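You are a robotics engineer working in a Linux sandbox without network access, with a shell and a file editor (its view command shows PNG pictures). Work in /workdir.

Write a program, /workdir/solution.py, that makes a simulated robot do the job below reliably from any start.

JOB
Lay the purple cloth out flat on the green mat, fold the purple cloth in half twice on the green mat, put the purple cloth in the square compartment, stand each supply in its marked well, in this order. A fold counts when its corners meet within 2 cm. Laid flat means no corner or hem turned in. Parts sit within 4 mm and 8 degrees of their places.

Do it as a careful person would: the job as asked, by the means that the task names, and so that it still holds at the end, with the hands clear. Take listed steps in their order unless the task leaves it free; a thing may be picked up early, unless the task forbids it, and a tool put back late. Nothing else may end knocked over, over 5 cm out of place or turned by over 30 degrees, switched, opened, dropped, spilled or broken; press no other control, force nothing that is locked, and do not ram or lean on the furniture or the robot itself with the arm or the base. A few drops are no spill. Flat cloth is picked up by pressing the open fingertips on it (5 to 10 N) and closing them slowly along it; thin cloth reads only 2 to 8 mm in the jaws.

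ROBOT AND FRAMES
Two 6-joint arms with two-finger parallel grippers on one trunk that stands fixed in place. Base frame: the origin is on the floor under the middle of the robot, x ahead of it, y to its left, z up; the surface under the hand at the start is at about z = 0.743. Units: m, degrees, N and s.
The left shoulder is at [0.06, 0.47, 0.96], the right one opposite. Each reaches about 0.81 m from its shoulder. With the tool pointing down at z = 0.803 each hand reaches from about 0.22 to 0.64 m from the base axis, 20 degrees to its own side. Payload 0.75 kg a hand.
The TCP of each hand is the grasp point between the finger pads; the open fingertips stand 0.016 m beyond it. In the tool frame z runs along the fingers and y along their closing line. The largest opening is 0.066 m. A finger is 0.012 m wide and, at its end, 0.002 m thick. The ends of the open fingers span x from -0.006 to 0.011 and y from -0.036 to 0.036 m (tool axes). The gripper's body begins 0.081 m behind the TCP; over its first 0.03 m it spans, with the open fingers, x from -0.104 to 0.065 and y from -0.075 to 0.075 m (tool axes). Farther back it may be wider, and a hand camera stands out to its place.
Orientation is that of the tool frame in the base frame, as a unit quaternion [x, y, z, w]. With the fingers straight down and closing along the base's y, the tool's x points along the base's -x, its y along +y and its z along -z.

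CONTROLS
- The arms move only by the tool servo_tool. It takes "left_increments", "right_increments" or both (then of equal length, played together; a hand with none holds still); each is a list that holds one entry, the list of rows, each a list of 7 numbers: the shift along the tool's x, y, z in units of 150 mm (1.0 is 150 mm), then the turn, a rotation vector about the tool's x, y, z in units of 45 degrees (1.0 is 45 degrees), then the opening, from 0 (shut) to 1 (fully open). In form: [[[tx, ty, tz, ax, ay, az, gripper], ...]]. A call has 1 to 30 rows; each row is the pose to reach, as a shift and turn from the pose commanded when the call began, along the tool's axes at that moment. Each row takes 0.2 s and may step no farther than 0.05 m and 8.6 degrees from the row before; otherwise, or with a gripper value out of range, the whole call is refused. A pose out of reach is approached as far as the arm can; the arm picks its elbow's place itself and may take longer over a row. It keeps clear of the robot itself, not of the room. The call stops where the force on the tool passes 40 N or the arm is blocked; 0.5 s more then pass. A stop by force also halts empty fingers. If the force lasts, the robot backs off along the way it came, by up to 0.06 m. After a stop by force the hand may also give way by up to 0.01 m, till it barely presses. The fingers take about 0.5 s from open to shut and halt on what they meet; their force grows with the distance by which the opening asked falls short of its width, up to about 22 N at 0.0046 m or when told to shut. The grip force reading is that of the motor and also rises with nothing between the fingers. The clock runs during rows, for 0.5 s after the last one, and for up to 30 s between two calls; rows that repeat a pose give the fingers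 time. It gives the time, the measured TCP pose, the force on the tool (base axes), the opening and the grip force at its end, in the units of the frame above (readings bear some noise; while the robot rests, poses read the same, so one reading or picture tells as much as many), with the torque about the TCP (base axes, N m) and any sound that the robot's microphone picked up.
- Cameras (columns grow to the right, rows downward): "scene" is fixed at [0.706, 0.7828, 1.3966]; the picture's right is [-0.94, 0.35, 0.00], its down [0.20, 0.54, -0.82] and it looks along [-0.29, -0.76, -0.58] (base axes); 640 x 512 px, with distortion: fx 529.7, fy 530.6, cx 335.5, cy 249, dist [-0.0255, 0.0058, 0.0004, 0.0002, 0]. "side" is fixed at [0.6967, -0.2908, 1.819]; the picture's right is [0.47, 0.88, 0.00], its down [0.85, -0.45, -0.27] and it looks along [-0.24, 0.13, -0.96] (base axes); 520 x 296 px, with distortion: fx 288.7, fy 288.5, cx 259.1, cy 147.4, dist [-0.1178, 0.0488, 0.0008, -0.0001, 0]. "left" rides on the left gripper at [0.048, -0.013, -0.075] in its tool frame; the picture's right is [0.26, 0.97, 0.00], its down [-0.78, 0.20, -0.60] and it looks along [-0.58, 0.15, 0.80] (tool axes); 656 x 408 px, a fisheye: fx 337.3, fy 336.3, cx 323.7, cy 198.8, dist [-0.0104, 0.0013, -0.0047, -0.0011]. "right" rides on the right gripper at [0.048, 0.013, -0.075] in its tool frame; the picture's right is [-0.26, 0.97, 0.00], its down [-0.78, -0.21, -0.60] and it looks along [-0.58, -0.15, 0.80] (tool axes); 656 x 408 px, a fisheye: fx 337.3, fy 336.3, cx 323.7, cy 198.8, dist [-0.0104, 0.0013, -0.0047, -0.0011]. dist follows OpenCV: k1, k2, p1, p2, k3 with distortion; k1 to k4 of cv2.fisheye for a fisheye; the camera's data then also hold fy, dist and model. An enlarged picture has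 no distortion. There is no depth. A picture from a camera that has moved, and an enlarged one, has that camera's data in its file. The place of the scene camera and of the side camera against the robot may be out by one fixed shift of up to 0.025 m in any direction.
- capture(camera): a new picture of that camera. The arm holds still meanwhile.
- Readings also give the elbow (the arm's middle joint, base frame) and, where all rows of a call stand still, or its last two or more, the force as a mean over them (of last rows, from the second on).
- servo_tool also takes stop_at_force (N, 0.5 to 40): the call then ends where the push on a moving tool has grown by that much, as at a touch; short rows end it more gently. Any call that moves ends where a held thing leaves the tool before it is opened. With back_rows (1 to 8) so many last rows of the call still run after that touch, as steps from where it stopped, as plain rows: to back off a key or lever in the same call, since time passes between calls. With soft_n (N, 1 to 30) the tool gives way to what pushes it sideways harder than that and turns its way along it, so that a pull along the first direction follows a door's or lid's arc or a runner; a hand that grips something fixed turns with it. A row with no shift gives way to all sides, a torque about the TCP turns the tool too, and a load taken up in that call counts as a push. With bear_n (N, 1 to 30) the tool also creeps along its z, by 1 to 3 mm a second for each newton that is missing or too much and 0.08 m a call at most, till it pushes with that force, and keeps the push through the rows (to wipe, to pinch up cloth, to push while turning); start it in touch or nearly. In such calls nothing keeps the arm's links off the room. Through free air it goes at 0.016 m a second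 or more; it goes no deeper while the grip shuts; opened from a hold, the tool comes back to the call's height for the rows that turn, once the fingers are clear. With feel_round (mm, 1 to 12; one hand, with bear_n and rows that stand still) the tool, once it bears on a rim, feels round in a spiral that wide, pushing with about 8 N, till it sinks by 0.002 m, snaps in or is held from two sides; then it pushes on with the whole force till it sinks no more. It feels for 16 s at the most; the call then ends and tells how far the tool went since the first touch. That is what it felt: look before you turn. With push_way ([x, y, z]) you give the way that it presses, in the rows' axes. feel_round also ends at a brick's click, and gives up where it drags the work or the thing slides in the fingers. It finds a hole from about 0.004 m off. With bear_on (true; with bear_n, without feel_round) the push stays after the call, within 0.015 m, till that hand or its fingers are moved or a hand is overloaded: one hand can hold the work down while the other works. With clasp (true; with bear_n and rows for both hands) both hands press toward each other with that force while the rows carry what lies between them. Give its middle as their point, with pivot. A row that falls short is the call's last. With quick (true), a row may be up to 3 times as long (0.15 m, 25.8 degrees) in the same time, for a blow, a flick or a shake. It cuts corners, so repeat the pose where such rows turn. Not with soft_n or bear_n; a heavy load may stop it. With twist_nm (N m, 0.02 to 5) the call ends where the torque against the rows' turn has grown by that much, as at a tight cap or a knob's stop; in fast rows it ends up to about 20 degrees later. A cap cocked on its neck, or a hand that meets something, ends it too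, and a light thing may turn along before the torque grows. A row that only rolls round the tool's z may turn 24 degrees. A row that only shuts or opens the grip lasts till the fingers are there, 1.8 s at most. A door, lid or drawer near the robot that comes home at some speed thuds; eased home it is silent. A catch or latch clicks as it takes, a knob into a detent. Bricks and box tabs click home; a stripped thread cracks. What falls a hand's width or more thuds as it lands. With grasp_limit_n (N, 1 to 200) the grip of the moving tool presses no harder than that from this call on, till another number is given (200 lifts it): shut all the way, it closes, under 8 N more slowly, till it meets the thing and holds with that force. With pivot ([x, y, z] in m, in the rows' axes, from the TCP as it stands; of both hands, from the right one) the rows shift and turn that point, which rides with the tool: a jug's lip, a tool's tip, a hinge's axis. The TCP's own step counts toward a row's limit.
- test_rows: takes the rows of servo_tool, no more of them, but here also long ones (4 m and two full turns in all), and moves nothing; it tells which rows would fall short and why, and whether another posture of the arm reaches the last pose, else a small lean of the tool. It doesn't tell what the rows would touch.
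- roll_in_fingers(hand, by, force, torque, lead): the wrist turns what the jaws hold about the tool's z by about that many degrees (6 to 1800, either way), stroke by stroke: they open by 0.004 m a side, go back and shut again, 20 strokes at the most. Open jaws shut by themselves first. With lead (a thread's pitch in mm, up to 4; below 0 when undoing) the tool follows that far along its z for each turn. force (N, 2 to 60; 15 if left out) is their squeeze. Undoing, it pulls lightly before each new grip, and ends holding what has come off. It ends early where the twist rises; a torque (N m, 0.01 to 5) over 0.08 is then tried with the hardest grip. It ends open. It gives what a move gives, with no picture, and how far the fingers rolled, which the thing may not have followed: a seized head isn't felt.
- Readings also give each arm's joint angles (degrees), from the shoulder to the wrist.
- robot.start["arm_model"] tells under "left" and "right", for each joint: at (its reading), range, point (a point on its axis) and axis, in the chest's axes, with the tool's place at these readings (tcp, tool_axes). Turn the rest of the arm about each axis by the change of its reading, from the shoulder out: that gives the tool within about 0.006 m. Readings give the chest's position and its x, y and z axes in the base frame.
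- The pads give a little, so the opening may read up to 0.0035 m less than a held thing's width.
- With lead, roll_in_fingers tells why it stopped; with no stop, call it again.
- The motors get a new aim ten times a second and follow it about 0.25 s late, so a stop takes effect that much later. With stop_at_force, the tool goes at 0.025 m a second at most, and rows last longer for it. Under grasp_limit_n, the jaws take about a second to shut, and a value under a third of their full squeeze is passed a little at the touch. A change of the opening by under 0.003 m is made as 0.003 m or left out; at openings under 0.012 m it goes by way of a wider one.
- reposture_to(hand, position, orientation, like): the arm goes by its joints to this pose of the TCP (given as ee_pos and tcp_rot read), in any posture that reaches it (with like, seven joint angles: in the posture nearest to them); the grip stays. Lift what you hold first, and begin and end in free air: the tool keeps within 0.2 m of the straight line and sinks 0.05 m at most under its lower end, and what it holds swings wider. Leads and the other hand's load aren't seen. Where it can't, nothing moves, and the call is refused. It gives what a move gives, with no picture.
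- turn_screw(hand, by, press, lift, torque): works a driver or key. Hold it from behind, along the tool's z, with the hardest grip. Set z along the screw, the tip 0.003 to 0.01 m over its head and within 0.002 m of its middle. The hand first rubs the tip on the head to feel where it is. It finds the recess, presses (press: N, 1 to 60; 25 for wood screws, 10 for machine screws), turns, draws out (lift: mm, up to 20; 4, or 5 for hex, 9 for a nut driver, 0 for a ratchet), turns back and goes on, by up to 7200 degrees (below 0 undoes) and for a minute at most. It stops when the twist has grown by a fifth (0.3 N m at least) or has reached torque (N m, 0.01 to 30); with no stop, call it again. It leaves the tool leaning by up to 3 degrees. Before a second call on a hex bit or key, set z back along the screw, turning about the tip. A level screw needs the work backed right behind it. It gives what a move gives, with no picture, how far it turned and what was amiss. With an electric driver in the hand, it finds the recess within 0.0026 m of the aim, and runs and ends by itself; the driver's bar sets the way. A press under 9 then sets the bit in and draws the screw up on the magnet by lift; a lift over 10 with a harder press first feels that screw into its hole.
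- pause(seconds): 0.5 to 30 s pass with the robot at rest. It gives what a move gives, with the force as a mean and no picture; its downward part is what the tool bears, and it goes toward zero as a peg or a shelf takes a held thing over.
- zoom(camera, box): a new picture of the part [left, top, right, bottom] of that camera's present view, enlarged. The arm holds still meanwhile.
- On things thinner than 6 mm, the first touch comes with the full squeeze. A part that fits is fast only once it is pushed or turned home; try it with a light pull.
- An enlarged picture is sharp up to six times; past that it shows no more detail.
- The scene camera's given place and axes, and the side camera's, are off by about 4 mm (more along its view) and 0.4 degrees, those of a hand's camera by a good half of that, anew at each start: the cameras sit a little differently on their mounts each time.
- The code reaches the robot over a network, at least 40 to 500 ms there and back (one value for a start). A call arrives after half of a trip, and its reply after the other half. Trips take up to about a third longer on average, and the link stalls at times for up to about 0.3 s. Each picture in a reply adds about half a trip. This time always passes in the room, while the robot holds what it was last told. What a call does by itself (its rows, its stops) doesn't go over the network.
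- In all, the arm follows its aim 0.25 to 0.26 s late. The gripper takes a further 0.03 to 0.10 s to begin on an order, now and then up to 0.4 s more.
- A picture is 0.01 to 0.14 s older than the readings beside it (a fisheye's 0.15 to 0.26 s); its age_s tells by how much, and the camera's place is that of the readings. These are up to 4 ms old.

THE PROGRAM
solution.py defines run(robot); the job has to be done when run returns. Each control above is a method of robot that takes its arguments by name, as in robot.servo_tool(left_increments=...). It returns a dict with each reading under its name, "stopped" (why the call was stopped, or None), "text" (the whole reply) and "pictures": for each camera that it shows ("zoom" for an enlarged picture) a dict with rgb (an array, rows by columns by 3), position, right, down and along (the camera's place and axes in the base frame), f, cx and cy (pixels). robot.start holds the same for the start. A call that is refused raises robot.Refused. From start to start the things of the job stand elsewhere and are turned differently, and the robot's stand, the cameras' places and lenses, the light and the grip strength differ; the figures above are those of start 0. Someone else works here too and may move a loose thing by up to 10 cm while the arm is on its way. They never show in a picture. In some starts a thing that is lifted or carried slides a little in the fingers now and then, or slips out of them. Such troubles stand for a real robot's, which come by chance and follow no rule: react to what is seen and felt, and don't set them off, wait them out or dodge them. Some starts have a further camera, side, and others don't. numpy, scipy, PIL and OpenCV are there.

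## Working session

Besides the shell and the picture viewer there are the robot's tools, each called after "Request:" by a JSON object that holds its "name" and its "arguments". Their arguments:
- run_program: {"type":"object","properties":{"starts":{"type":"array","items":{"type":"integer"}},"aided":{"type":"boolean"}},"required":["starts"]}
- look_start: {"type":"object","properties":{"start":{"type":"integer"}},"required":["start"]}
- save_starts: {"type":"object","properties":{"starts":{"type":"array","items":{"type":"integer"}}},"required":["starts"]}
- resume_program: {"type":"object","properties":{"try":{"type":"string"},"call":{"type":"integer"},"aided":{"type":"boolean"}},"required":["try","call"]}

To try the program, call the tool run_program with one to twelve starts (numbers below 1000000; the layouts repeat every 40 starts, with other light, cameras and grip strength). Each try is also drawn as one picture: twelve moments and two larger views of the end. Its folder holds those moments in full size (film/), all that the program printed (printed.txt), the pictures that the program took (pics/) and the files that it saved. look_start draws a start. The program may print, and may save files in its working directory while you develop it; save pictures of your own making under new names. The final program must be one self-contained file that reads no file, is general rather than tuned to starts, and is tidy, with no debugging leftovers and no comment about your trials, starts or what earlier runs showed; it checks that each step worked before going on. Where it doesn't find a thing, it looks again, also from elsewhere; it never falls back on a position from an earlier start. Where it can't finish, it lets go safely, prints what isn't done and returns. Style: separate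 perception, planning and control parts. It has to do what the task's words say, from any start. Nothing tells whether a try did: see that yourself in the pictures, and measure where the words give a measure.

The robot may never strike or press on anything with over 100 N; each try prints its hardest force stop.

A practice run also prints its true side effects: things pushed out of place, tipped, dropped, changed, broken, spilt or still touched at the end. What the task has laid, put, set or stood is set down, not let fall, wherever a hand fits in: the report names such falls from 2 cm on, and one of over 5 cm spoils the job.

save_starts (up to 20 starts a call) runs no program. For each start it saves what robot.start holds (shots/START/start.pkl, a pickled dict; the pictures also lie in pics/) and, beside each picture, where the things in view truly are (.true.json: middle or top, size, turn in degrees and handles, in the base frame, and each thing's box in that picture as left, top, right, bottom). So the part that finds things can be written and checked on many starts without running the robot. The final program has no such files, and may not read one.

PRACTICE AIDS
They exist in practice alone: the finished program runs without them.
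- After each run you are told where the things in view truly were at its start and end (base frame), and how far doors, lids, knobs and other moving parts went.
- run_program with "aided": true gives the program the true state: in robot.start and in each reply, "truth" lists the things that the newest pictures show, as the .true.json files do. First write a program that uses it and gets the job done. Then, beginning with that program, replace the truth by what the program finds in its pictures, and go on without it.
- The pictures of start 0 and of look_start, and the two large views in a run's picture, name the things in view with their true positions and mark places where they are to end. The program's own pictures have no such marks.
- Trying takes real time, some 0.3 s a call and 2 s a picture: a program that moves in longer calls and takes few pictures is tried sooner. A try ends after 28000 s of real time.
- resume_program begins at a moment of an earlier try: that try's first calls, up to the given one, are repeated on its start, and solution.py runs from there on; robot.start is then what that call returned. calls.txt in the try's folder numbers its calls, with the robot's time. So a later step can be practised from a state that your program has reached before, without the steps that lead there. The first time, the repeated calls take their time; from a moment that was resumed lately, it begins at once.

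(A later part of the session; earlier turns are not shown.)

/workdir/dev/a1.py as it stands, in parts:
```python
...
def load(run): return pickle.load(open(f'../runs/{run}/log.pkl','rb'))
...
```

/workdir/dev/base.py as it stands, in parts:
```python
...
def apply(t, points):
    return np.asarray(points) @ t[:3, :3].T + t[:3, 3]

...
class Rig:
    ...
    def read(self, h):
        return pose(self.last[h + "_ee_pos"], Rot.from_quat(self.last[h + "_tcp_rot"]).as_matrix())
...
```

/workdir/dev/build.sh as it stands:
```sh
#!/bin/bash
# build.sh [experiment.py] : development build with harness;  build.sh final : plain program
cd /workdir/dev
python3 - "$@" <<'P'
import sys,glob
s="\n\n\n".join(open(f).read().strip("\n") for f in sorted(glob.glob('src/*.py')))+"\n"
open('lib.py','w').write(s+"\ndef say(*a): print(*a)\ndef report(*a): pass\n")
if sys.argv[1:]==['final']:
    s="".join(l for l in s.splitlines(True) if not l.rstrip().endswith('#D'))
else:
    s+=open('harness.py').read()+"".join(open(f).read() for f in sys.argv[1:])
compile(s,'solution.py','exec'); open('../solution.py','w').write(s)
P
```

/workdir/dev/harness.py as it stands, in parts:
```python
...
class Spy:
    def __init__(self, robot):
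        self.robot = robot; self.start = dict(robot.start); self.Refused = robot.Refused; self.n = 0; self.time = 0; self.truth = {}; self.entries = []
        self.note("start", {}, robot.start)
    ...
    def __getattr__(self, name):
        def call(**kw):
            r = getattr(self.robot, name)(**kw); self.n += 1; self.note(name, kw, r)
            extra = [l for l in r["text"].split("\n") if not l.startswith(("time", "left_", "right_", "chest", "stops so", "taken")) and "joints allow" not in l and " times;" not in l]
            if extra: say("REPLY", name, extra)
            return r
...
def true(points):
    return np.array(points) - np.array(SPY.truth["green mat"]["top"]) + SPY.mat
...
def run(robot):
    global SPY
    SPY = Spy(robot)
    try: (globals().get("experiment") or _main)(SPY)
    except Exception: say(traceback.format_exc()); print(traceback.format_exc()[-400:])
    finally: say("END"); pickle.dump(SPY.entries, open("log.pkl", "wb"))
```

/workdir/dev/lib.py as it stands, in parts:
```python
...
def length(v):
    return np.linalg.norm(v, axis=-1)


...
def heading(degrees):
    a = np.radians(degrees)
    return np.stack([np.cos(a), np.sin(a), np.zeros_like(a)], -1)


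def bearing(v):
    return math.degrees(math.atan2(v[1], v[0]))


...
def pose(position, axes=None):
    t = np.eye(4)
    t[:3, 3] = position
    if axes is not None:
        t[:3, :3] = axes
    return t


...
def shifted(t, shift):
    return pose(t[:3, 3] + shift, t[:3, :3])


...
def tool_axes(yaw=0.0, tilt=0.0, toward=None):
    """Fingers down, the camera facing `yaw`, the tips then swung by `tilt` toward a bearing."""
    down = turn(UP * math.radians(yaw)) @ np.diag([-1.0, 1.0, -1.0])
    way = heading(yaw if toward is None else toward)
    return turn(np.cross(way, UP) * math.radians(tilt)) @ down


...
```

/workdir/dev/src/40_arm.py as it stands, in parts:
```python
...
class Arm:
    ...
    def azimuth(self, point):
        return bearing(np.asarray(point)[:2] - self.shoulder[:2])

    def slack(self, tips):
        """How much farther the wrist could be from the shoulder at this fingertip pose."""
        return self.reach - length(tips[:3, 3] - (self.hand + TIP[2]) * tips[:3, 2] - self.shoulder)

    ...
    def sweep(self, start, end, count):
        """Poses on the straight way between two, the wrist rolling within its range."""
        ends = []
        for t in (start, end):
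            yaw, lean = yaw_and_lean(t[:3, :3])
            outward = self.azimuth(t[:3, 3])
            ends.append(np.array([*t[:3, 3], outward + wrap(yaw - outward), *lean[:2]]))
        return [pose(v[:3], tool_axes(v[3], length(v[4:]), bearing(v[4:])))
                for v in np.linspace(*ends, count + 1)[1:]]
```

Request:
{"name": "run_program", "arguments": {"starts": [0,1,2,3,4,5,6,7], "aided": true}}

```text
start 0: the program ran to its end; ended at 4 s after 2 calls; force stops 0; side effects: none; picture: runs/004_start0/film.png
truly, at the start (base frame, m): purple cloth middle [0.605, 0.352, 0.762], its own corners [[0.504, 0.399, 0.741], [0.586, 0.323, 0.741], [0.605, 0.249, 0.741], [0.646, 0.43, 0.741]], 18% lying open; green mat top [0.525, -0.04, 0.743], turned -90.0 degrees; square compartment top [0.552, -0.395, 0.745], turned -90.0 degrees; small foam ball middle [0.478, 0.426, 0.762], turned 7.0 degrees; small glue pot middle [0.48, 0.291, 0.761], turned -96.0 degrees; blue pin tube middle [0.483, 0.227, 0.764], turned -100.0 degrees; red ribbon roll middle [0.353, 0.324, 0.755], turned 89.0 degrees; gold thread bobbin middle [0.35, 0.438, 0.76], turned -61.0 degrees; wooden kit case middle [0.51, -0.395, 0.752], turned -90.0 degrees
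truly, at the end (base frame, m): purple cloth middle [0.605, 0.352, 0.762], its own corners [[0.504, 0.399, 0.741], [0.586, 0.323, 0.741], [0.605, 0.249, 0.741], [0.646, 0.43, 0.741]], 18% lying open; green mat top [0.525, -0.04, 0.743], turned -90.0 degrees; square compartment top [0.552, -0.395, 0.745], turned -90.0 degrees; small foam ball middle [0.478, 0.426, 0.762], turned 7.0 degrees; small glue pot middle [0.48, 0.291, 0.761], turned -96.0 degrees; blue pin tube middle [0.483, 0.227, 0.764], turned -100.0 degrees; red ribbon roll middle [0.353, 0.324, 0.755], turned 89.0 degrees; gold thread bobbin middle [0.35, 0.438, 0.76], turned -61.0 degrees; wooden kit case middle [0.51, -0.395, 0.752], turned -90.0 degrees
: self.gap(h) for h in HANDS}), open("v/%s.pkl" % view.tag, "wb"))
    ~~~~~~~~~~~^^^^^^^^^^^^^^^^^^^^^^^^^^^^^^^^^^^^^^^^^^^^^^^^^^^^^^^^^^^^^^^^^^^^^^^^^^^^^^^^^^^^^^^^^^^^^^^^^^^^^^^^^^^^^^^^^^^^^^^^^^^^^^^^^^^^^^^^^^^^^^^^^^^^^^^^^^^^^^^^^^^^^^^^^^^^^^^^^^^^^^^^^^^^^^^^^^^^^^^^^^^^^^^^^^^^^^^^^^^^^^^^^^^^^^^^^^^^^^^^^^^^^^
AttributeError: Can't get local object 'Spy.__getattr__.<locals>.call'

start 1: the program ran to its end; ended at 3 s after 2 calls; force stops 0; side effects: none; picture: runs/004_start1/film.png
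truly, at the start (base frame, m): purple cloth middle [0.511, 0.307, 0.759], its own corners [[0.429, 0.35, 0.741], [0.479, 0.272, 0.741], [0.472, 0.205, 0.741], [0.633, 0.333, 0.743]], 22% lying open; green mat top [0.425, -0.04, 0.743], turned -90.0 degrees; square compartment top [0.452, -0.395, 0.745], turned -90.0 degrees; small foam ball middle [0.295, 0.341, 0.762], turned 97.0 degrees; small glue pot middle [0.466, 0.413, 0.761], turned -123.0 degrees; blue pin tube middle [0.356, 0.336, 0.764], turned 62.0 degrees; red ribbon roll middle [0.268, 0.268, 0.755], turned 174.0 degrees; gold thread bobbin middle [0.28, 0.205, 0.76], turned 173.0 degrees
truly, at the end (base frame, m): purple cloth middle [0.511, 0.307, 0.759], its own corners [[0.429, 0.35, 0.741], [0.479, 0.272, 0.741], [0.472, 0.205, 0.741], [0.633, 0.333, 0.743]], 22% lying open; green mat top [0.425, -0.04, 0.743], turned -90.0 degrees; square compartment top [0.452, -0.395, 0.745], turned -90.0 degrees; small foam ball middle [0.295, 0.341, 0.762], turned 97.0 degrees; small glue pot middle [0.466, 0.413, 0.761], turned -123.0 degrees; blue pin tube middle [0.356, 0.336, 0.764], turned 62.0 degrees; red ribbon roll middle [0.268, 0.268, 0.755], turned 174.0 degrees; gold thread bobbin middle [0.28, 0.205, 0.76], turned 173.0 degrees; wooden kit case middle [0.41, -0.395, 0.752], turned -90.0 degrees
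: self.gap(h) for h in HANDS}), open("v/%s.pkl" % view.tag, "wb"))
    ~~~~~~~~~~~^^^^^^^^^^^^^^^^^^^^^^^^^^^^^^^^^^^^^^^^^^^^^^^^^^^^^^^^^^^^^^^^^^^^^^^^^^^^^^^^^^^^^^^^^^^^^^^^^^^^^^^^^^^^^^^^^^^^^^^^^^^^^^^^^^^^^^^^^^^^^^^^^^^^^^^^^^^^^^^^^^^^^^^^^^^^^^^^^^^^^^^^^^^^^^^^^^^^^^^^^^^^^^^^^^^^^^^^^^^^^^^^^^^^^^^^^^^^^^^^^^^^^^
AttributeError: Can't get local object 'Spy.__getattr__.<locals>.call'

start 2: the program ran to its end; ended at 3 s after 2 calls; force stops 0; side effects: none; picture: runs/004_start2/film.png
truly, at the start (base frame, m): purple cloth middle [0.493, 0.319, 0.762], its own corners [[0.431, 0.41, 0.741], [0.456, 0.295, 0.741], [0.454, 0.218, 0.741], [0.588, 0.375, 0.741]], 21% lying open; green mat top [0.425, -0.04, 0.743], turned -90.0 degrees; square compartment top [0.452, -0.395, 0.745], turned -90.0 degrees; small foam ball middle [0.318, 0.416, 0.762], turned -176.0 degrees; small glue pot middle [0.283, 0.287, 0.761], turned -179.0 degrees; blue pin tube middle [0.38, 0.317, 0.764], turned 25.0 degrees; red ribbon roll middle [0.393, 0.388, 0.755], turned -64.0 degrees; gold thread bobbin middle [0.263, 0.233, 0.76], turned 78.0 degrees
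truly, at the end (base frame, m): purple cloth middle [0.493, 0.319, 0.762], its own corners [[0.431, 0.41, 0.741], [0.456, 0.295, 0.741], [0.454, 0.218, 0.741], [0.588, 0.375, 0.741]], 21% lying open; green mat top [0.425, -0.04, 0.743], turned -90.0 degrees; square compartment top [0.452, -0.395, 0.745], turned -90.0 degrees; small foam ball middle [0.318, 0.416, 0.762], turned -176.0 degrees; small glue pot middle [0.283, 0.287, 0.761], turned -179.0 degrees; blue pin tube middle [0.38, 0.317, 0.764], turned 25.0 degrees; red ribbon roll middle [0.393, 0.388, 0.755], turned -64.0 degrees; gold thread bobbin middle [0.263, 0.233, 0.76], turned 78.0 degrees; wooden kit case middle [0.41, -0.395, 0.752], turned -90.0 degrees
: self.gap(h) for h in HANDS}), open("v/%s.pkl" % view.tag, "wb"))
    ~~~~~~~~~~~^^^^^^^^^^^^^^^^^^^^^^^^^^^^^^^^^^^^^^^^^^^^^^^^^^^^^^^^^^^^^^^^^^^^^^^^^^^^^^^^^^^^^^^^^^^^^^^^^^^^^^^^^^^^^^^^^^^^^^^^^^^^^^^^^^^^^^^^^^^^^^^^^^^^^^^^^^^^^^^^^^^^^^^^^^^^^^^^^^^^^^^^^^^^^^^^^^^^^^^^^^^^^^^^^^^^^^^^^^^^^^^^^^^^^^^^^^^^^^^^^^^^^^
AttributeError: Can't get local object 'Spy.__getattr__.<locals>.call'

start 3: the program ran to its end; ended at 3 s after 2 calls; force stops 0; side effects: none; picture: runs/004_start3/film.png
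truly, at the start (base frame, m): purple cloth middle [0.518, 0.305, 0.76], its own corners [[0.438, 0.366, 0.741], [0.491, 0.267, 0.741], [0.502, 0.184, 0.741], [0.623, 0.32, 0.742]], 21% lying open; green mat top [0.425, -0.04, 0.743], turned -90.0 degrees; square compartment top [0.452, -0.395, 0.745], turned -90.0 degrees; small foam ball middle [0.309, 0.388, 0.762], turned 131.0 degrees; small glue pot middle [0.326, 0.229, 0.761], turned -176.0 degrees; blue pin tube middle [0.395, 0.439, 0.764], turned -85.0 degrees; red ribbon roll middle [0.321, 0.311, 0.755], turned -90.0 degrees; gold thread bobbin middle [0.375, 0.328, 0.76], turned -111.0 degrees; wooden kit case middle [0.41, -0.395, 0.752], turned -90.0 degrees
truly, at the end (base frame, m): purple cloth middle [0.518, 0.305, 0.76], its own corners [[0.438, 0.366, 0.741], [0.491, 0.267, 0.741], [0.502, 0.184, 0.741], [0.623, 0.32, 0.742]], 21% lying open; green mat top [0.425, -0.04, 0.743], turned -90.0 degrees; square compartment top [0.452, -0.395, 0.745], turned -90.0 degrees; small foam ball middle [0.309, 0.388, 0.762], turned 131.0 degrees; small glue pot middle [0.326, 0.229, 0.761], turned -176.0 degrees; blue pin tube middle [0.395, 0.439, 0.764], turned -85.0 degrees; red ribbon roll middle [0.321, 0.311, 0.755], turned -90.0 degrees; gold thread bobbin middle [0.375, 0.328, 0.76], turned -111.0 degrees; wooden kit case middle [0.41, -0.395, 0.752], turned -90.0 degrees
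: self.gap(h) for h in HANDS}), open("v/%s.pkl" % view.tag, "wb"))
    ~~~~~~~~~~~^^^^^^^^^^^^^^^^^^^^^^^^^^^^^^^^^^^^^^^^^^^^^^^^^^^^^^^^^^^^^^^^^^^^^^^^^^^^^^^^^^^^^^^^^^^^^^^^^^^^^^^^^^^^^^^^^^^^^^^^^^^^^^^^^^^^^^^^^^^^^^^^^^^^^^^^^^^^^^^^^^^^^^^^^^^^^^^^^^^^^^^^^^^^^^^^^^^^^^^^^^^^^^^^^^^^^^^^^^^^^^^^^^^^^^^^^^^^^^^^^^^^^^
AttributeError: Can't get local object 'Spy.__getattr__.<locals>.call'

start 4: the program ran to its end; ended at 4 s after 2 calls; force stops 0; side effects: none; picture: runs/004_start4/film.png
truly, at the start (base frame, m): purple cloth middle [0.533, 0.323, 0.762], its own corners [[0.449, 0.377, 0.741], [0.502, 0.286, 0.741], [0.503, 0.214, 0.741], [0.653, 0.369, 0.743]], 21% lying open; green mat top [0.475, -0.04, 0.743], turned -90.0 degrees; square compartment top [0.502, -0.395, 0.745], turned -90.0 degrees; small foam ball middle [0.43, 0.313, 0.762], turned -84.0 degrees; small glue pot middle [0.328, 0.225, 0.761], turned -143.0 degrees; blue pin tube middle [0.412, 0.246, 0.764], turned 143.0 degrees; red ribbon roll middle [0.308, 0.42, 0.755], turned -12.0 degrees; gold thread bobbin middle [0.37, 0.315, 0.76], turned 8.0 degrees
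truly, at the end (base frame, m): purple cloth middle [0.533, 0.323, 0.762], its own corners [[0.449, 0.377, 0.741], [0.502, 0.286, 0.741], [0.503, 0.214, 0.741], [0.653, 0.369, 0.743]], 21% lying open; green mat top [0.475, -0.04, 0.743], turned -90.0 degrees; square compartment top [0.502, -0.395, 0.745], turned -90.0 degrees; small foam ball middle [0.43, 0.313, 0.762], turned -84.0 degrees; small glue pot middle [0.328, 0.225, 0.761], turned -143.0 degrees; blue pin tube middle [0.412, 0.246, 0.764], turned 143.0 degrees; red ribbon roll middle [0.308, 0.42, 0.755], turned -12.0 degrees; gold thread bobbin middle [0.37, 0.315, 0.76], turned 8.0 degrees; wooden kit case middle [0.46, -0.395, 0.752], turned -90.0 degrees
: self.gap(h) for h in HANDS}), open("v/%s.pkl" % view.tag, "wb"))
    ~~~~~~~~~~~^^^^^^^^^^^^^^^^^^^^^^^^^^^^^^^^^^^^^^^^^^^^^^^^^^^^^^^^^^^^^^^^^^^^^^^^^^^^^^^^^^^^^^^^^^^^^^^^^^^^^^^^^^^^^^^^^^^^^^^^^^^^^^^^^^^^^^^^^^^^^^^^^^^^^^^^^^^^^^^^^^^^^^^^^^^^^^^^^^^^^^^^^^^^^^^^^^^^^^^^^^^^^^^^^^^^^^^^^^^^^^^^^^^^^^^^^^^^^^^^^^^^^^
AttributeError: Can't get local object 'Spy.__getattr__.<locals>.call'

start 5: the program ran to its end; ended at 4 s after 2 calls; force stops 0; side effects: none; picture: runs/004_start5/film.png
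truly, at the start (base frame, m): purple cloth middle [0.469, 0.286, 0.763], its own corners [[0.389, 0.356, 0.741], [0.44, 0.255, 0.741], [0.431, 0.181, 0.741], [0.537, 0.352, 0.741]], 20% lying open; green mat top [0.375, -0.04, 0.743], turned -90.0 degrees; square compartment top [0.402, -0.395, 0.745], turned -90.0 degrees; small foam ball middle [0.405, 0.425, 0.762], turned 96.0 degrees; small glue pot middle [0.32, 0.236, 0.761], turned -145.0 degrees; blue pin tube middle [0.337, 0.332, 0.764], turned 37.0 degrees; red ribbon roll middle [0.239, 0.245, 0.755], turned -146.0 degrees; gold thread bobbin middle [0.234, 0.366, 0.76], turned 34.0 degrees
truly, at the end (base frame, m): purple cloth middle [0.469, 0.286, 0.763], its own corners [[0.389, 0.356, 0.741], [0.44, 0.255, 0.741], [0.431, 0.181, 0.741], [0.537, 0.352, 0.741]], 20% lying open; green mat top [0.375, -0.04, 0.743], turned -90.0 degrees; square compartment top [0.402, -0.395, 0.745], turned -90.0 degrees; small foam ball middle [0.405, 0.425, 0.762], turned 96.0 degrees; small glue pot middle [0.32, 0.236, 0.761], turned -145.0 degrees; blue pin tube middle [0.337, 0.332, 0.764], turned 37.0 degrees; red ribbon roll middle [0.239, 0.245, 0.755], turned -146.0 degrees; gold thread bobbin middle [0.234, 0.366, 0.76], turned 34.0 degrees; wooden kit case middle [0.36, -0.395, 0.752], turned -90.0 degrees
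: self.gap(h) for h in HANDS}), open("v/%s.pkl" % view.tag, "wb"))
    ~~~~~~~~~~~^^^^^^^^^^^^^^^^^^^^^^^^^^^^^^^^^^^^^^^^^^^^^^^^^^^^^^^^^^^^^^^^^^^^^^^^^^^^^^^^^^^^^^^^^^^^^^^^^^^^^^^^^^^^^^^^^^^^^^^^^^^^^^^^^^^^^^^^^^^^^^^^^^^^^^^^^^^^^^^^^^^^^^^^^^^^^^^^^^^^^^^^^^^^^^^^^^^^^^^^^^^^^^^^^^^^^^^^^^^^^^^^^^^^^^^^^^^^^^^^^^^^^^
AttributeError: Can't get local object 'Spy.__getattr__.<locals>.call'

start 6: the program ran to its end; ended at 3 s after 2 calls; force stops 0; side effects: none; picture: runs/004_start6/film.png
truly, at the start (base frame, m): purple cloth middle [0.525, 0.302, 0.763], its own corners [[0.456, 0.383, 0.741], [0.485, 0.268, 0.741], [0.479, 0.192, 0.741], [0.649, 0.363, 0.742]], 26% lying open; green mat top [0.425, -0.04, 0.743], turned -90.0 degrees; square compartment top [0.452, -0.395, 0.745], turned -90.0 degrees; small foam ball middle [0.334, 0.355, 0.762], turned 18.0 degrees; small glue pot middle [0.307, 0.288, 0.761], turned 159.0 degrees; blue pin tube middle [0.347, 0.22, 0.764], turned -168.0 degrees; red ribbon roll middle [0.42, 0.46, 0.755], turned 156.0 degrees; gold thread bobbin middle [0.366, 0.291, 0.76], turned -18.0 degrees; wooden kit case middle [0.41, -0.395, 0.752], turned -90.0 degrees
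truly, at the end (base frame, m): purple cloth middle [0.525, 0.302, 0.763], its own corners [[0.456, 0.383, 0.741], [0.485, 0.268, 0.741], [0.479, 0.192, 0.741], [0.649, 0.363, 0.742]], 26% lying open; green mat top [0.425, -0.04, 0.743], turned -90.0 degrees; square compartment top [0.452, -0.395, 0.745], turned -90.0 degrees; small foam ball middle [0.334, 0.355, 0.762], turned 18.0 degrees; small glue pot middle [0.307, 0.288, 0.761], turned 159.0 degrees; blue pin tube middle [0.347, 0.22, 0.764], turned -168.0 degrees; red ribbon roll middle [0.42, 0.46, 0.755], turned 156.0 degrees; gold thread bobbin middle [0.366, 0.291, 0.76], turned -18.0 degrees; wooden kit case middle [0.41, -0.395, 0.752], turned -90.0 degrees
: self.gap(h) for h in HANDS}), open("v/%s.pkl" % view.tag, "wb"))
    ~~~~~~~~~~~^^^^^^^^^^^^^^^^^^^^^^^^^^^^^^^^^^^^^^^^^^^^^^^^^^^^^^^^^^^^^^^^^^^^^^^^^^^^^^^^^^^^^^^^^^^^^^^^^^^^^^^^^^^^^^^^^^^^^^^^^^^^^^^^^^^^^^^^^^^^^^^^^^^^^^^^^^^^^^^^^^^^^^^^^^^^^^^^^^^^^^^^^^^^^^^^^^^^^^^^^^^^^^^^^^^^^^^^^^^^^^^^^^^^^^^^^^^^^^^^^^^^^^
AttributeError: Can't get local object 'Spy.__getattr__.<locals>.call'

start 7: the program ran to its end; ended at 3 s after 2 calls; force stops 0; side effects: none; picture: runs/004_start7/film.png
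truly, at the start (base frame, m): purple cloth middle [0.509, 0.316, 0.761], its own corners [[0.459, 0.428, 0.752], [0.447, 0.271, 0.741], [0.455, 0.208, 0.741], [0.58, 0.387, 0.741]], 24% lying open; green mat top [0.425, -0.04, 0.743], turned -90.0 degrees; square compartment top [0.452, -0.395, 0.745], turned -90.0 degrees; small foam ball middle [0.267, 0.352, 0.762], turned 103.0 degrees; small glue pot middle [0.358, 0.309, 0.761], turned -131.0 degrees; blue pin tube middle [0.463, 0.388, 0.764], turned 133.0 degrees; red ribbon roll middle [0.384, 0.431, 0.755], turned -39.0 degrees; gold thread bobbin middle [0.351, 0.228, 0.76], turned -143.0 degrees
truly, at the end (base frame, m): purple cloth middle [0.509, 0.316, 0.761], its own corners [[0.459, 0.428, 0.752], [0.447, 0.271, 0.741], [0.455, 0.208, 0.741], [0.58, 0.387, 0.741]], 24% lying open; green mat top [0.425, -0.04, 0.743], turned -90.0 degrees; square compartment top [0.452, -0.395, 0.745], turned -90.0 degrees; small foam ball middle [0.267, 0.352, 0.762], turned 103.0 degrees; small glue pot middle [0.358, 0.309, 0.761], turned -131.0 degrees; blue pin tube middle [0.463, 0.388, 0.764], turned 133.0 degrees; red ribbon roll middle [0.384, 0.431, 0.755], turned -39.0 degrees; gold thread bobbin middle [0.351, 0.228, 0.76], turned -143.0 degrees; wooden kit case middle [0.41, -0.395, 0.752], turned -90.0 degrees
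: self.gap(h) for h in HANDS}), open("v/%s.pkl" % view.tag, "wb"))
    ~~~~~~~~~~~^^^^^^^^^^^^^^^^^^^^^^^^^^^^^^^^^^^^^^^^^^^^^^^^^^^^^^^^^^^^^^^^^^^^^^^^^^^^^^^^^^^^^^^^^^^^^^^^^^^^^^^^^^^^^^^^^^^^^^^^^^^^^^^^^^^^^^^^^^^^^^^^^^^^^^^^^^^^^^^^^^^^^^^^^^^^^^^^^^^^^^^^^^^^^^^^^^^^^^^^^^^^^^^^^^^^^^^^^^^^^^^^^^^^^^^^^^^^^^^^^^^^^^
AttributeError: Can't get local object 'Spy.__getattr__.<locals>.call'
```

```bash
cd /workdir; ls runs; cat runs/004_start1/log.txt; tail -qn1 runs/004*/log.txt; ls -l --time-style=full-iso runs/004*/log.pkl | cut -c30-
```

```text
002_start1
003_start2
003_start4
003_start6
003_start8
004_start0
004_start1
004_start2
004_start3
004_start4
004_start5
004_start6
004_start7
[#2 3s r4] Traceback (most recent call last):
  File "solution.py", line 787, in run
    try: (globals().get("experiment") or _main)(SPY)
         ~~~~~~~~~~~~~~~~~~~~~~~~~~~~~~~~~~~~~~^^^^^
  File "solution.py", line 811, in experiment
    rig = Rig(robot); park(rig); mat = SPY.mat = locate_mat(rig); calibrate_arms(rig, mat)
                                                 ~~~~~~~~~~^^^^^
  File "solution.py", line 687, in locate_mat
    found = find_mat(rig.look(camera))
                     ~~~~~~~~^^^^^^^^
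  File "solution.py", line 649, in look
    return self.develop(camera, self.robot.capture(camera=camera)["pictures"][camera])
           ~~~~~~~~~~~~^^^^^^^^^^^^^^^^^^^^^^^^^^^^^^^^^^^^^^^^^^^^^^^^^^^^^^^^^^^^^^^
  File "solution.py", line 763, in _keep
    pickle.dump(dict(picture=picture, pose=view.pose, gain=self.gain[camera], truth=dict(SPY.truth), frame=self.frame, mat=getattr(SPY, "mat", None), tips={h: self.tips(h) for h in HANDS}, gap={h: self.gap(h) for h in HANDS}), open("v/%s.pkl" % view.tag, "wb"))
    ~~~~~~~~~~~^^^^^^^^^^^^^^^^^^^^^^^^^^^^^^^^^^^^^^^^^^^^^^^^^^^^^^^^^^^^^^^^^^^^^^^^^^^^^^^^^^^^^^^^^^^^^^^^^^^^^^^^^^^^^^^^^^^^^^^^^^^^^^^^^^^^^^^^^^^^^^^^^^^^^^^^^^^^^^^^^^^^^^^^^^^^^^^^^^^^^^^^^^^^^^^^^^^^^^^^^^^^^^^^^^^^^^^^^^^^^^^^^^^^^^^^^^^^^^^^^^^^^^
AttributeError: Can't get local object 'Spy.__getattr__.<locals>.call'

[#2 3s r4] END
[#2 3s r4] END
[#2 3s r4] END
[#2 3s r5] END
[#2 3s r4] END
[#2 3s r5] END
[#2 3s r4] END
[#2 3s r4] END
[#2 3s r4] END
4 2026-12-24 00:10:21.775756072 +0000 runs/004_start0/log.pkl
2 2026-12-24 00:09:56.052916182 +0000 runs/004_start1/log.pkl
5 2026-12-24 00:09:55.540465398 +0000 runs/004_start2/log.pkl
3 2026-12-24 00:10:23.555229373 +0000 runs/004_start3/log.pkl
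1 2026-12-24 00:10:02.387517141 +0000 runs/004_start4/log.pkl
5 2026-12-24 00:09:56.039005971 +0000 runs/004_start5/log.pkl
0 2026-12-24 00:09:54.847637816 +0000 runs/004_start6/log.pkl
2 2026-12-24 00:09:57.214242892 +0000 runs/004_start7/log.pkl
```

```bash
cd /workdir/dev; rm -rf ../runs/004*; sed -i 's/self.truth = {}; self.entries = \[\]/self.truth = {}; self.entries = []; self.mat = None/; s/print(traceback.format_exc()\[-400:\])/print(traceback.format_exc().strip().split("\\n")[-1][:200])/' harness.py; cat > dry.py <<'E'
import sys,os,pickle,json,numpy as np
from scipy.spatial.transform import Rotation as Rot
n=int(sys.argv[1]); src=open('/workdir/solution.py').read()
class Dry:
    class Refused(Exception): pass
    def __init__(s):
        s.start=pickle.load(open(f'/workdir/shots/{n%20}/start.pkl','rb')); s.start['truth']=json.load(open(f'/workdir/shots/{n%20}/pics/000_scene.true.json'))['things']; s.s=dict(s.start,text='')
    def servo_tool(s,**kw):
        s.s=dict(s.s)
        for h in('left','right'):
            if h+'_increments' in kw:
                r=np.array(kw[h+'_increments'][0]); assert len(r)<=30 and np.isfinite(r).all(); q=3 if kw.get('quick') else 1
                p=np.vstack([np.zeros(7),r]); assert np.linalg.norm(np.diff(p[:,:3],axis=0),axis=1).max()*.15<=.05*q
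                R=Rot.from_rotvec(p[:,3:6]*45,degrees=True); assert np.degrees((R[:-1].inv()*R[1:]).magnitude()).max()<=8.6*q
                R0=Rot.from_quat(s.s[h+'_tcp_rot']); P=s.s[h+'_ee_pos']+R0.apply(p[:,:3]*.15); Z=(R0*R).apply([0,0,1])
                d=np.linalg.norm(P-.2*Z-[.06,.47 if h=='left' else -.47,.96],axis=1).max()
                if d>0.6: print('OVERREACH',h,round(d,3),'t',s.s['time'],P[-1].round(2))
                s.s[h+'_ee_pos']=list(P[-1]); s.s[h+'_tcp_rot']=list((R0*R[-1]).as_quat()); s.s[h+'_opening']=r[-1,6]*.066; k=len(r)
        s.s['time']+=k*.2+.6; return s.s
    def pause(s,seconds): s.s=dict(s.s,time=s.s['time']+seconds); return s.s
    def capture(s,camera): return dict(text='',pictures={camera:dict(s.start['pictures'][camera])})
    def zoom(s,camera,box): return dict(text='',pictures={'zoom':dict(s.start['pictures'][camera])})
os.system(f'rm -rf /tmp/dry_start{n}'); os.makedirs(f'/tmp/dry_start{n}'); os.chdir(f'/tmp/dry_start{n}')
g={'__name__':'sol'}; exec(compile(src,'/workdir/solution.py','exec'),g); g['calibrate_arms']=lambda *a:None; g['run'](Dry()); os.system('tail -n %s log.txt | cut -c1-200'%(sys.argv[2] if len(sys.argv)>2 else 6))
E
./build.sh e1.py; python3 dry.py 1 12; python3 dry.py 0 1
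```

```text
[#41 59s r0] {'left': [0.0, -0.0, -0.0], 'right': [-0.0, 0.0, -0.0]}
[#42 59s r0] REPLY servo_tool ['']
[#43 63s r0] REPLY servo_tool ['']
[#44 63s r0] REPLY zoom ['']
[#45 63s r0] REPLY zoom ['']
[#45 63s r0] flat open 0.22 corners(mm, mat) [[4, 390, -2], [54, 312, -2], [47, 245, -2], [208, 373, 0]]
[#45 63s r0] CHECKPOINT flat
[#46 63s r0] REPLY zoom ['']
[#47 63s r0] REPLY zoom ['']
[#48 63s r0] REPLY zoom ['']
[#49 63s r0] REPLY zoom ['']
[#49 63s r0] END
OVERREACH right 0.846 t 18.200000000000003 [0.62 0.29 0.77]
OVERREACH right 0.849 t 23.6 [0.62 0.29 0.74]
OVERREACH right 0.85 t 24.8 [0.62 0.29 0.74]
OVERREACH right 0.85 t 25.6 [0.62 0.29 0.73]
OVERREACH right 0.851 t 26.400000000000002 [0.62 0.29 0.73]
OVERREACH right 0.851 t 27.200000000000003 [0.62 0.29 0.73]
OVERREACH right 0.851 t 29.000000000000004 [ 0.35 -0.04  1.26]
OVERREACH left 0.605 t 59.39999999999999 [0.36 0.51 1.02]
[#49 61s r0] END
OVERREACH left 0.604 t 14.600000000000001 [0.36 0.51 1.02]
OVERREACH right 0.885 t 18.0 [0.63 0.42 0.77]
OVERREACH right 0.888 t 24.0 [0.63 0.42 0.74]
OVERREACH right 0.888 t 25.2 [0.63 0.42 0.74]
OVERREACH right 0.889 t 26.0 [0.63 0.42 0.73]
OVERREACH right 0.89 t 26.8 [0.63 0.42 0.73]
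OVERREACH right 0.89 t 27.6 [0.63 0.42 0.73]
OVERREACH right 0.89 t 29.400000000000002 [0.44 0.   1.26]
OVERREACH left 0.603 t 57.19999999999999 [0.36 0.51 1.03]
OVERREACH right 0.605 t 57.19999999999999 [ 0.36 -0.51  1.03]
```

```bash
cd /workdir/dev; python3 - <<'E'
s=open('src/40_arm.py').read()
s=s.replace('''        return [pose(v[:3], tool_axes(v[3], length(v[4:]), bearing(v[4:])))
                for v in np.linspace(*ends, count + 1)[1:]]''','''        way = [pose(v[:3], tool_axes(v[3], length(v[4:]), bearing(v[4:]))) for v in np.linspace(*ends, count + 1)[1:]]
        return [shifted(t, min(self.slack(t) + 0.006, 0.0) * heading(self.azimuth(t[:3, 3]))) for t in way]''').replace("the wrist rolling within its range.","within reach and with the wrist rolling within its range.")
open('src/40_arm.py','w').write(s)
E
sed -i 's/if not l.startswith(("time"/if l and not l.startswith(("time"/' harness.py; ./build.sh e1.py; python3 dry.py 1 1 | tail -2
```

```text
OVERREACH right 0.853 t 29.000000000000004 [0.6  0.3  0.72]
OVERREACH right 0.853 t 30.800000000000004 [ 0.35 -0.03  1.25]
```

Request:
{"name": "run_program", "arguments": {"starts": [0,1,2,3,4,5,6,7], "aided": true}}

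```text
start 0: the program ran to its end; ended at 86 s after 65 calls; force stops 0; side effects: kit case is still touched; kit crepe is still touched; picture: runs/005_start0/film.png
truly, at the start (base frame, m): purple cloth middle [0.605, 0.352, 0.762], its own corners [[0.504, 0.399, 0.741], [0.586, 0.323, 0.741], [0.605, 0.249, 0.741], [0.646, 0.43, 0.741]], 18% lying open; green mat top [0.525, -0.04, 0.743], turned -90.0 degrees; square compartment top [0.552, -0.395, 0.745], turned -90.0 degrees; small foam ball middle [0.478, 0.426, 0.762], turned 7.0 degrees; small glue pot middle [0.48, 0.291, 0.761], turned -96.0 degrees; blue pin tube middle [0.483, 0.227, 0.764], turned -100.0 degrees; red ribbon roll middle [0.353, 0.324, 0.755], turned 89.0 degrees; gold thread bobbin middle [0.35, 0.438, 0.76], turned -61.0 degrees; wooden kit case middle [0.51, -0.395, 0.752], turned -90.0 degrees
truly, at the end (base frame, m): purple cloth middle [0.569, -0.254, 0.751], its own corners [[0.524, -0.052, 0.748], [0.563, -0.162, 0.744], [0.502, -0.423, 0.74], [0.535, -0.297, 0.742]], 37% lying open; green mat top [0.525, -0.04, 0.743], turned -90.0 degrees; square compartment top [0.377, -0.497, 0.745], turned -109.0 degrees; small foam ball middle [0.478, 0.426, 0.762], turned 7.0 degrees; small glue pot middle [0.48, 0.291, 0.761], turned -96.0 degrees; blue pin tube middle [0.483, 0.227, 0.764], turned -100.0 degrees; red ribbon roll middle [0.353, 0.324, 0.755], turned 89.0 degrees; gold thread bobbin middle [0.35, 0.438, 0.76], turned -61.0 degrees; wooden kit case middle [0.338, -0.483, 0.752], turned -109.0 degrees

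start 1: the program ran to its end; ended at 91 s after 59 calls; force stops 0; side effects: none; picture: runs/005_start1/film.png
truly, at the start (base frame, m): purple cloth middle [0.511, 0.307, 0.759], its own corners [[0.429, 0.35, 0.741], [0.479, 0.272, 0.741], [0.472, 0.205, 0.741], [0.633, 0.333, 0.743]], 22% lying open; green mat top [0.425, -0.04, 0.743], turned -90.0 degrees; square compartment top [0.452, -0.395, 0.745], turned -90.0 degrees; small foam ball middle [0.295, 0.341, 0.762], turned 97.0 degrees; small glue pot middle [0.466, 0.413, 0.761], turned -123.0 degrees; blue pin tube middle [0.356, 0.336, 0.764], turned 62.0 degrees; red ribbon roll middle [0.268, 0.268, 0.755], turned 174.0 degrees; gold thread bobbin middle [0.28, 0.205, 0.76], turned 173.0 degrees
truly, at the end (base frame, m): purple cloth middle [0.374, -0.032, 0.752], its own corners [[0.327, 0.054, 0.758], [0.323, -0.155, 0.772], [0.412, 0.069, 0.746], [0.503, 0.071, 0.744]], 32% lying open; green mat top [0.425, -0.04, 0.743], turned -90.0 degrees; square compartment top [0.452, -0.395, 0.745], turned -90.0 degrees; small foam ball middle [0.295, 0.341, 0.762], turned 97.0 degrees; small glue pot middle [0.466, 0.413, 0.761], turned -123.0 degrees; blue pin tube middle [0.356, 0.336, 0.764], turned 62.0 degrees; red ribbon roll middle [0.268, 0.268, 0.755], turned 174.0 degrees; gold thread bobbin middle [0.28, 0.205, 0.76], turned 173.0 degrees; wooden kit case middle [0.41, -0.395, 0.752], turned -90.0 degrees

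start 2: the program ran to its end; ended at 84 s after 58 calls; force stops 0; side effects: none; picture: runs/005_start2/film.png
truly, at the start (base frame, m): purple cloth middle [0.493, 0.319, 0.762], its own corners [[0.431, 0.41, 0.741], [0.456, 0.295, 0.741], [0.454, 0.218, 0.741], [0.588, 0.375, 0.741]], 21% lying open; green mat top [0.425, -0.04, 0.743], turned -90.0 degrees; square compartment top [0.452, -0.395, 0.745], turned -90.0 degrees; small foam ball middle [0.318, 0.416, 0.762], turned -176.0 degrees; small glue pot middle [0.283, 0.287, 0.761], turned -179.0 degrees; blue pin tube middle [0.38, 0.317, 0.764], turned 25.0 degrees; red ribbon roll middle [0.393, 0.388, 0.755], turned -64.0 degrees; gold thread bobbin middle [0.263, 0.233, 0.76], turned 78.0 degrees
truly, at the end (base frame, m): purple cloth middle [0.304, 0.047, 0.756], its own corners [[0.286, 0.058, 0.763], [0.305, 0.15, 0.744], [0.396, 0.085, 0.752], [0.312, -0.159, 0.747]], 24% lying open; green mat top [0.425, -0.04, 0.743], turned -90.0 degrees; square compartment top [0.452, -0.395, 0.745], turned -90.0 degrees; small foam ball middle [0.318, 0.416, 0.762], turned -176.0 degrees; small glue pot middle [0.283, 0.287, 0.761], turned -179.0 degrees; blue pin tube middle [0.38, 0.317, 0.764], turned 25.0 degrees; red ribbon roll middle [0.393, 0.388, 0.755], turned -64.0 degrees; gold thread bobbin middle [0.263, 0.233, 0.76], turned 78.0 degrees; wooden kit case middle [0.41, -0.395, 0.752], turned -90.0 degrees

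start 3: the program ran to its end; ended at 88 s after 59 calls; force stops 0; side effects: none; picture: runs/005_start3/film.png
truly, at the start (base frame, m): purple cloth middle [0.518, 0.305, 0.76], its own corners [[0.438, 0.366, 0.741], [0.491, 0.267, 0.741], [0.502, 0.184, 0.741], [0.623, 0.32, 0.742]], 21% lying open; green mat top [0.425, -0.04, 0.743], turned -90.0 degrees; square compartment top [0.452, -0.395, 0.745], turned -90.0 degrees; small foam ball middle [0.309, 0.388, 0.762], turned 131.0 degrees; small glue pot middle [0.326, 0.229, 0.761], turned -176.0 degrees; blue pin tube middle [0.395, 0.439, 0.764], turned -85.0 degrees; red ribbon roll middle [0.321, 0.311, 0.755], turned -90.0 degrees; gold thread bobbin middle [0.375, 0.328, 0.76], turned -111.0 degrees; wooden kit case middle [0.41, -0.395, 0.752], turned -90.0 degrees
truly, at the end (base frame, m): purple cloth middle [0.448, -0.127, 0.758], its own corners [[0.483, -0.23, 0.744], [0.439, -0.003, 0.744], [0.491, -0.18, 0.773], [0.329, -0.155, 0.746]], 34% lying open; green mat top [0.425, -0.04, 0.743], turned -90.0 degrees; square compartment top [0.452, -0.395, 0.745], turned -90.0 degrees; small foam ball middle [0.309, 0.388, 0.762], turned 131.0 degrees; small glue pot middle [0.326, 0.229, 0.761], turned -176.0 degrees; blue pin tube middle [0.395, 0.439, 0.764], turned -85.0 degrees; red ribbon roll middle [0.321, 0.311, 0.755], turned -90.0 degrees; gold thread bobbin middle [0.375, 0.328, 0.76], turned -111.0 degrees; wooden kit case middle [0.41, -0.395, 0.752], turned -90.0 degrees

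start 4: the program ran to its end; ended at 95 s after 60 calls; force stops 0; side effects: none; picture: runs/005_start4/film.png
truly, at the start (base frame, m): purple cloth middle [0.533, 0.323, 0.762], its own corners [[0.449, 0.377, 0.741], [0.502, 0.286, 0.741], [0.503, 0.214, 0.741], [0.653, 0.369, 0.743]], 21% lying open; green mat top [0.475, -0.04, 0.743], turned -90.0 degrees; square compartment top [0.502, -0.395, 0.745], turned -90.0 degrees; small foam ball middle [0.43, 0.313, 0.762], turned -84.0 degrees; small glue pot middle [0.328, 0.225, 0.761], turned -143.0 degrees; blue pin tube middle [0.412, 0.246, 0.764], turned 143.0 degrees; red ribbon roll middle [0.308, 0.42, 0.755], turned -12.0 degrees; gold thread bobbin middle [0.37, 0.315, 0.76], turned 8.0 degrees
truly, at the end (base frame, m): purple cloth middle [0.557, 0.015, 0.755], its own corners [[0.431, 0.017, 0.744], [0.549, -0.074, 0.755], [0.611, -0.08, 0.754], [0.467, -0.035, 0.744]], 21% lying open; green mat top [0.475, -0.04, 0.743], turned -90.0 degrees; square compartment top [0.502, -0.395, 0.745], turned -90.0 degrees; small foam ball middle [0.424, 0.313, 0.762], turned -83.0 degrees; small glue pot middle [0.328, 0.225, 0.761], turned -143.0 degrees; blue pin tube middle [0.412, 0.246, 0.764], turned 143.0 degrees; red ribbon roll middle [0.308, 0.42, 0.755], turned -12.0 degrees; gold thread bobbin middle [0.37, 0.315, 0.76], turned 8.0 degrees; wooden kit case middle [0.46, -0.395, 0.752], turned -90.0 degrees

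start 5: the program ran to its end; ended at 98 s after 61 calls; force stops 0; side effects: none; picture: runs/005_start5/film.png
truly, at the start (base frame, m): purple cloth middle [0.469, 0.286, 0.763], its own corners [[0.389, 0.356, 0.741], [0.44, 0.255, 0.741], [0.431, 0.181, 0.741], [0.537, 0.352, 0.741]], 20% lying open; green mat top [0.375, -0.04, 0.743], turned -90.0 degrees; square compartment top [0.402, -0.395, 0.745], turned -90.0 degrees; small foam ball middle [0.405, 0.425, 0.762], turned 96.0 degrees; small glue pot middle [0.32, 0.236, 0.761], turned -145.0 degrees; blue pin tube middle [0.337, 0.332, 0.764], turned 37.0 degrees; red ribbon roll middle [0.239, 0.245, 0.755], turned -146.0 degrees; gold thread bobbin middle [0.234, 0.366, 0.76], turned 34.0 degrees
truly, at the end (base frame, m): purple cloth middle [0.413, -0.136, 0.755], its own corners [[0.379, -0.236, 0.744], [0.418, -0.061, 0.747], [0.382, -0.159, 0.744], [0.237, -0.147, 0.765]], 42% lying open; green mat top [0.375, -0.04, 0.743], turned -90.0 degrees; square compartment top [0.402, -0.395, 0.745], turned -90.0 degrees; small foam ball middle [0.405, 0.425, 0.762], turned 96.0 degrees; small glue pot middle [0.32, 0.236, 0.761], turned -145.0 degrees; blue pin tube middle [0.337, 0.332, 0.764], turned 37.0 degrees; red ribbon roll middle [0.239, 0.245, 0.755], turned -146.0 degrees; gold thread bobbin middle [0.234, 0.366, 0.76], turned 34.0 degrees; wooden kit case middle [0.36, -0.395, 0.752], turned -90.0 degrees

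start 6: the program ran to its end; ended at 84 s after 61 calls; force stops 0; side effects: none; picture: runs/005_start6/film.png
truly, at the start (base frame, m): purple cloth middle [0.525, 0.302, 0.763], its own corners [[0.456, 0.383, 0.741], [0.485, 0.268, 0.741], [0.479, 0.192, 0.741], [0.649, 0.363, 0.742]], 26% lying open; green mat top [0.425, -0.04, 0.743], turned -90.0 degrees; square compartment top [0.452, -0.395, 0.745], turned -90.0 degrees; small foam ball middle [0.334, 0.355, 0.762], turned 18.0 degrees; small glue pot middle [0.307, 0.288, 0.761], turned 159.0 degrees; blue pin tube middle [0.347, 0.22, 0.764], turned -168.0 degrees; red ribbon roll middle [0.42, 0.46, 0.755], turned 156.0 degrees; gold thread bobbin middle [0.366, 0.291, 0.76], turned -18.0 degrees; wooden kit case middle [0.41, -0.395, 0.752], turned -90.0 degrees
truly, at the end (base frame, m): purple cloth middle [0.356, 0.039, 0.754], its own corners [[0.264, 0.073, 0.744], [0.311, -0.123, 0.744], [0.539, -0.057, 0.744], [0.417, 0.1, 0.76]], 53% lying open; green mat top [0.425, -0.04, 0.743], turned -90.0 degrees; square compartment top [0.452, -0.395, 0.745], turned -90.0 degrees; small foam ball middle [0.334, 0.355, 0.762], turned 18.0 degrees; small glue pot middle [0.307, 0.288, 0.761], turned 159.0 degrees; blue pin tube middle [0.347, 0.22, 0.764], turned -168.0 degrees; red ribbon roll middle [0.42, 0.46, 0.755], turned 156.0 degrees; gold thread bobbin middle [0.366, 0.291, 0.76], turned -18.0 degrees; wooden kit case middle [0.41, -0.395, 0.752], turned -90.0 degrees

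start 7: the program ran to its end; ended at 70 s after 64 calls; force stops 1, the hardest at 40 N; side effects: none; picture: runs/005_start7/film.png
truly, at the start (base frame, m): purple cloth middle [0.509, 0.316, 0.761], its own corners [[0.459, 0.428, 0.752], [0.447, 0.271, 0.741], [0.455, 0.208, 0.741], [0.58, 0.387, 0.741]], 24% lying open; green mat top [0.425, -0.04, 0.743], turned -90.0 degrees; square compartment top [0.452, -0.395, 0.745], turned -90.0 degrees; small foam ball middle [0.267, 0.352, 0.762], turned 103.0 degrees; small glue pot middle [0.358, 0.309, 0.761], turned -131.0 degrees; blue pin tube middle [0.463, 0.388, 0.764], turned 133.0 degrees; red ribbon roll middle [0.384, 0.431, 0.755], turned -39.0 degrees; gold thread bobbin middle [0.351, 0.228, 0.76], turned -143.0 degrees
truly, at the end (base frame, m): purple cloth middle [0.372, -0.138, 0.756], its own corners [[0.42, -0.015, 0.744], [0.353, -0.103, 0.744], [0.365, -0.303, 0.767], [0.428, -0.086, 0.744]], 31% lying open; green mat top [0.425, -0.04, 0.743], turned -90.0 degrees; square compartment top [0.447, -0.441, 0.745], turned -88.0 degrees; small foam ball middle [0.267, 0.352, 0.762], turned 103.0 degrees; small glue pot middle [0.358, 0.309, 0.761], turned -131.0 degrees; blue pin tube middle [0.463, 0.388, 0.764], turned 133.0 degrees; red ribbon roll middle [0.384, 0.431, 0.755], turned -39.0 degrees; gold thread bobbin middle [0.351, 0.228, 0.76], turned -143.0 degrees; wooden kit case middle [0.405, -0.442, 0.752], turned -88.0 degrees
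```

```bash
cd /workdir; cat runs/005_start1/log.txt; tail -qn1 runs/005*/log.txt; ls -l --time-style=full-iso runs/005*/log.pkl | cut -c40-
```

```text
[#19 17s r36] seat left [ 1.7656  1.6619 -2.8506] droop [-0.09 -0.86 -0.14 -0.91 -0.08  0.45]
[#19 17s r37] seat right [ 1.8507  1.3439 -3.1097] droop [ 0.13 -0.22 -0.08 -1.26  0.08  1.05]
[#23 29s r73] heap 0.0023
[#28 41s r112] fan open 0.25 corners(mm, mat) [[-30, 56, 1], [-70, -80, 1], [-7, 72, 2], [57, -71, 1]]
[#29 44s r115] hover err {'right': [2.3, -0.2, 2.7]} [-0.1]
[#30 46s r119] press {'right': [2.2, 1.3, 2.6]} [5.6]
[#31 46s r121] press {'right': [2.5, 1.6, 2.3]} [6.1]
[#32 54s r143] pinched {'right': [3.2, 3.4, 2.0]} [(6.81, 0.0072)]
[#33 54s r146] pinch1 open 0.24 corners(mm, mat) [[-29, 57, 1], [-63, -64, 1], [-12, 64, 3], [66, -76, 1]]
[#37 61s r181] hang open 0.12 corners(mm, mat) [[-151, 59, 329], [-70, 24, 480], [-12, 92, 219], [-14, 21, 113]]
[#37 61s r181] 0.0034 [-0.0779  0.0279  0.4891]
[#37 61s r181] S 0.2625204753919207
[#40 66s r205] kite open 0.47 corners(mm, mat) [[41, -115, 9], [165, -219, 6], [31, 44, 2], [-6, 115, 1]]
[#43 72s r228] REPLY servo_tool ["left hand out of reach, approached as far as the arm can: row 6 (row 6: the arm can't take that pose from this posture; short by 0.018 m and 0.0 degrees)"]
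[#43 72s r228] hover err {'left': [3.4, -0.5, 19.1]} [2.6]
[#44 73s r234] REPLY servo_tool ['left hand out of reach, approached as far as the arm can: row 3 (row 3: joint 2 at its end (1 is at the shoulder); short by 0.008 m and 2.0 degrees)']
[#44 73s r234] press {'left': [0.1, -4.3, 15.1]} [9.8]
[#45 76s r247] pinched {'left': [2.7, -3.4, 15.2]} [(10.51, 0.002)]
[#46 76s r249] pinch2 open 0.42 corners(mm, mat) [[55, -104, 6], [166, -219, 6], [31, 37, 2], [-9, 107, 1]]
[#50 80s r273] sheet open 0.16 corners(mm, mat) [[117, 75, 288], [126, -101, 278], [107, 100, 150], [64, 79, 3]]
[#51 84s r294] {'left': [-7.5, 0.2, 9.1], 'right': [-1.1, 8.4, 5.3]}
[#55 90s r317] flat open 0.32 corners(mm, mat) [[-98, 94, 15], [-102, -115, 29], [-13, 109, 3], [78, 111, 1]]
[#55 90s r317] CHECKPOINT flat
[#59 90s r320] END
[#65 84s r285] END
[#59 90s r320] END
[#58 83s r291] END
[#59 87s r270] END
[#60 93s r275] END
[#61 96s r305] END
[#61 84s r285] END
[#64 69s r243] END
-24 00:16:41.696724467 +0000 runs/005_start0/log.pkl
-24 00:16:44.461829507 +0000 runs/005_start1/log.pkl
-24 00:16:18.058911704 +0000 runs/005_start2/log.pkl
-24 00:16:25.885653637 +0000 runs/005_start3/log.pkl
-24 00:15:58.327187092 +0000 runs/005_start4/log.pkl
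-24 00:16:32.960690309 +0000 runs/005_start5/log.pkl
-24 00:16:08.863469642 +0000 runs/005_start6/log.pkl
-24 00:15:27.445703085 +0000 runs/005_start7/log.pkl
```

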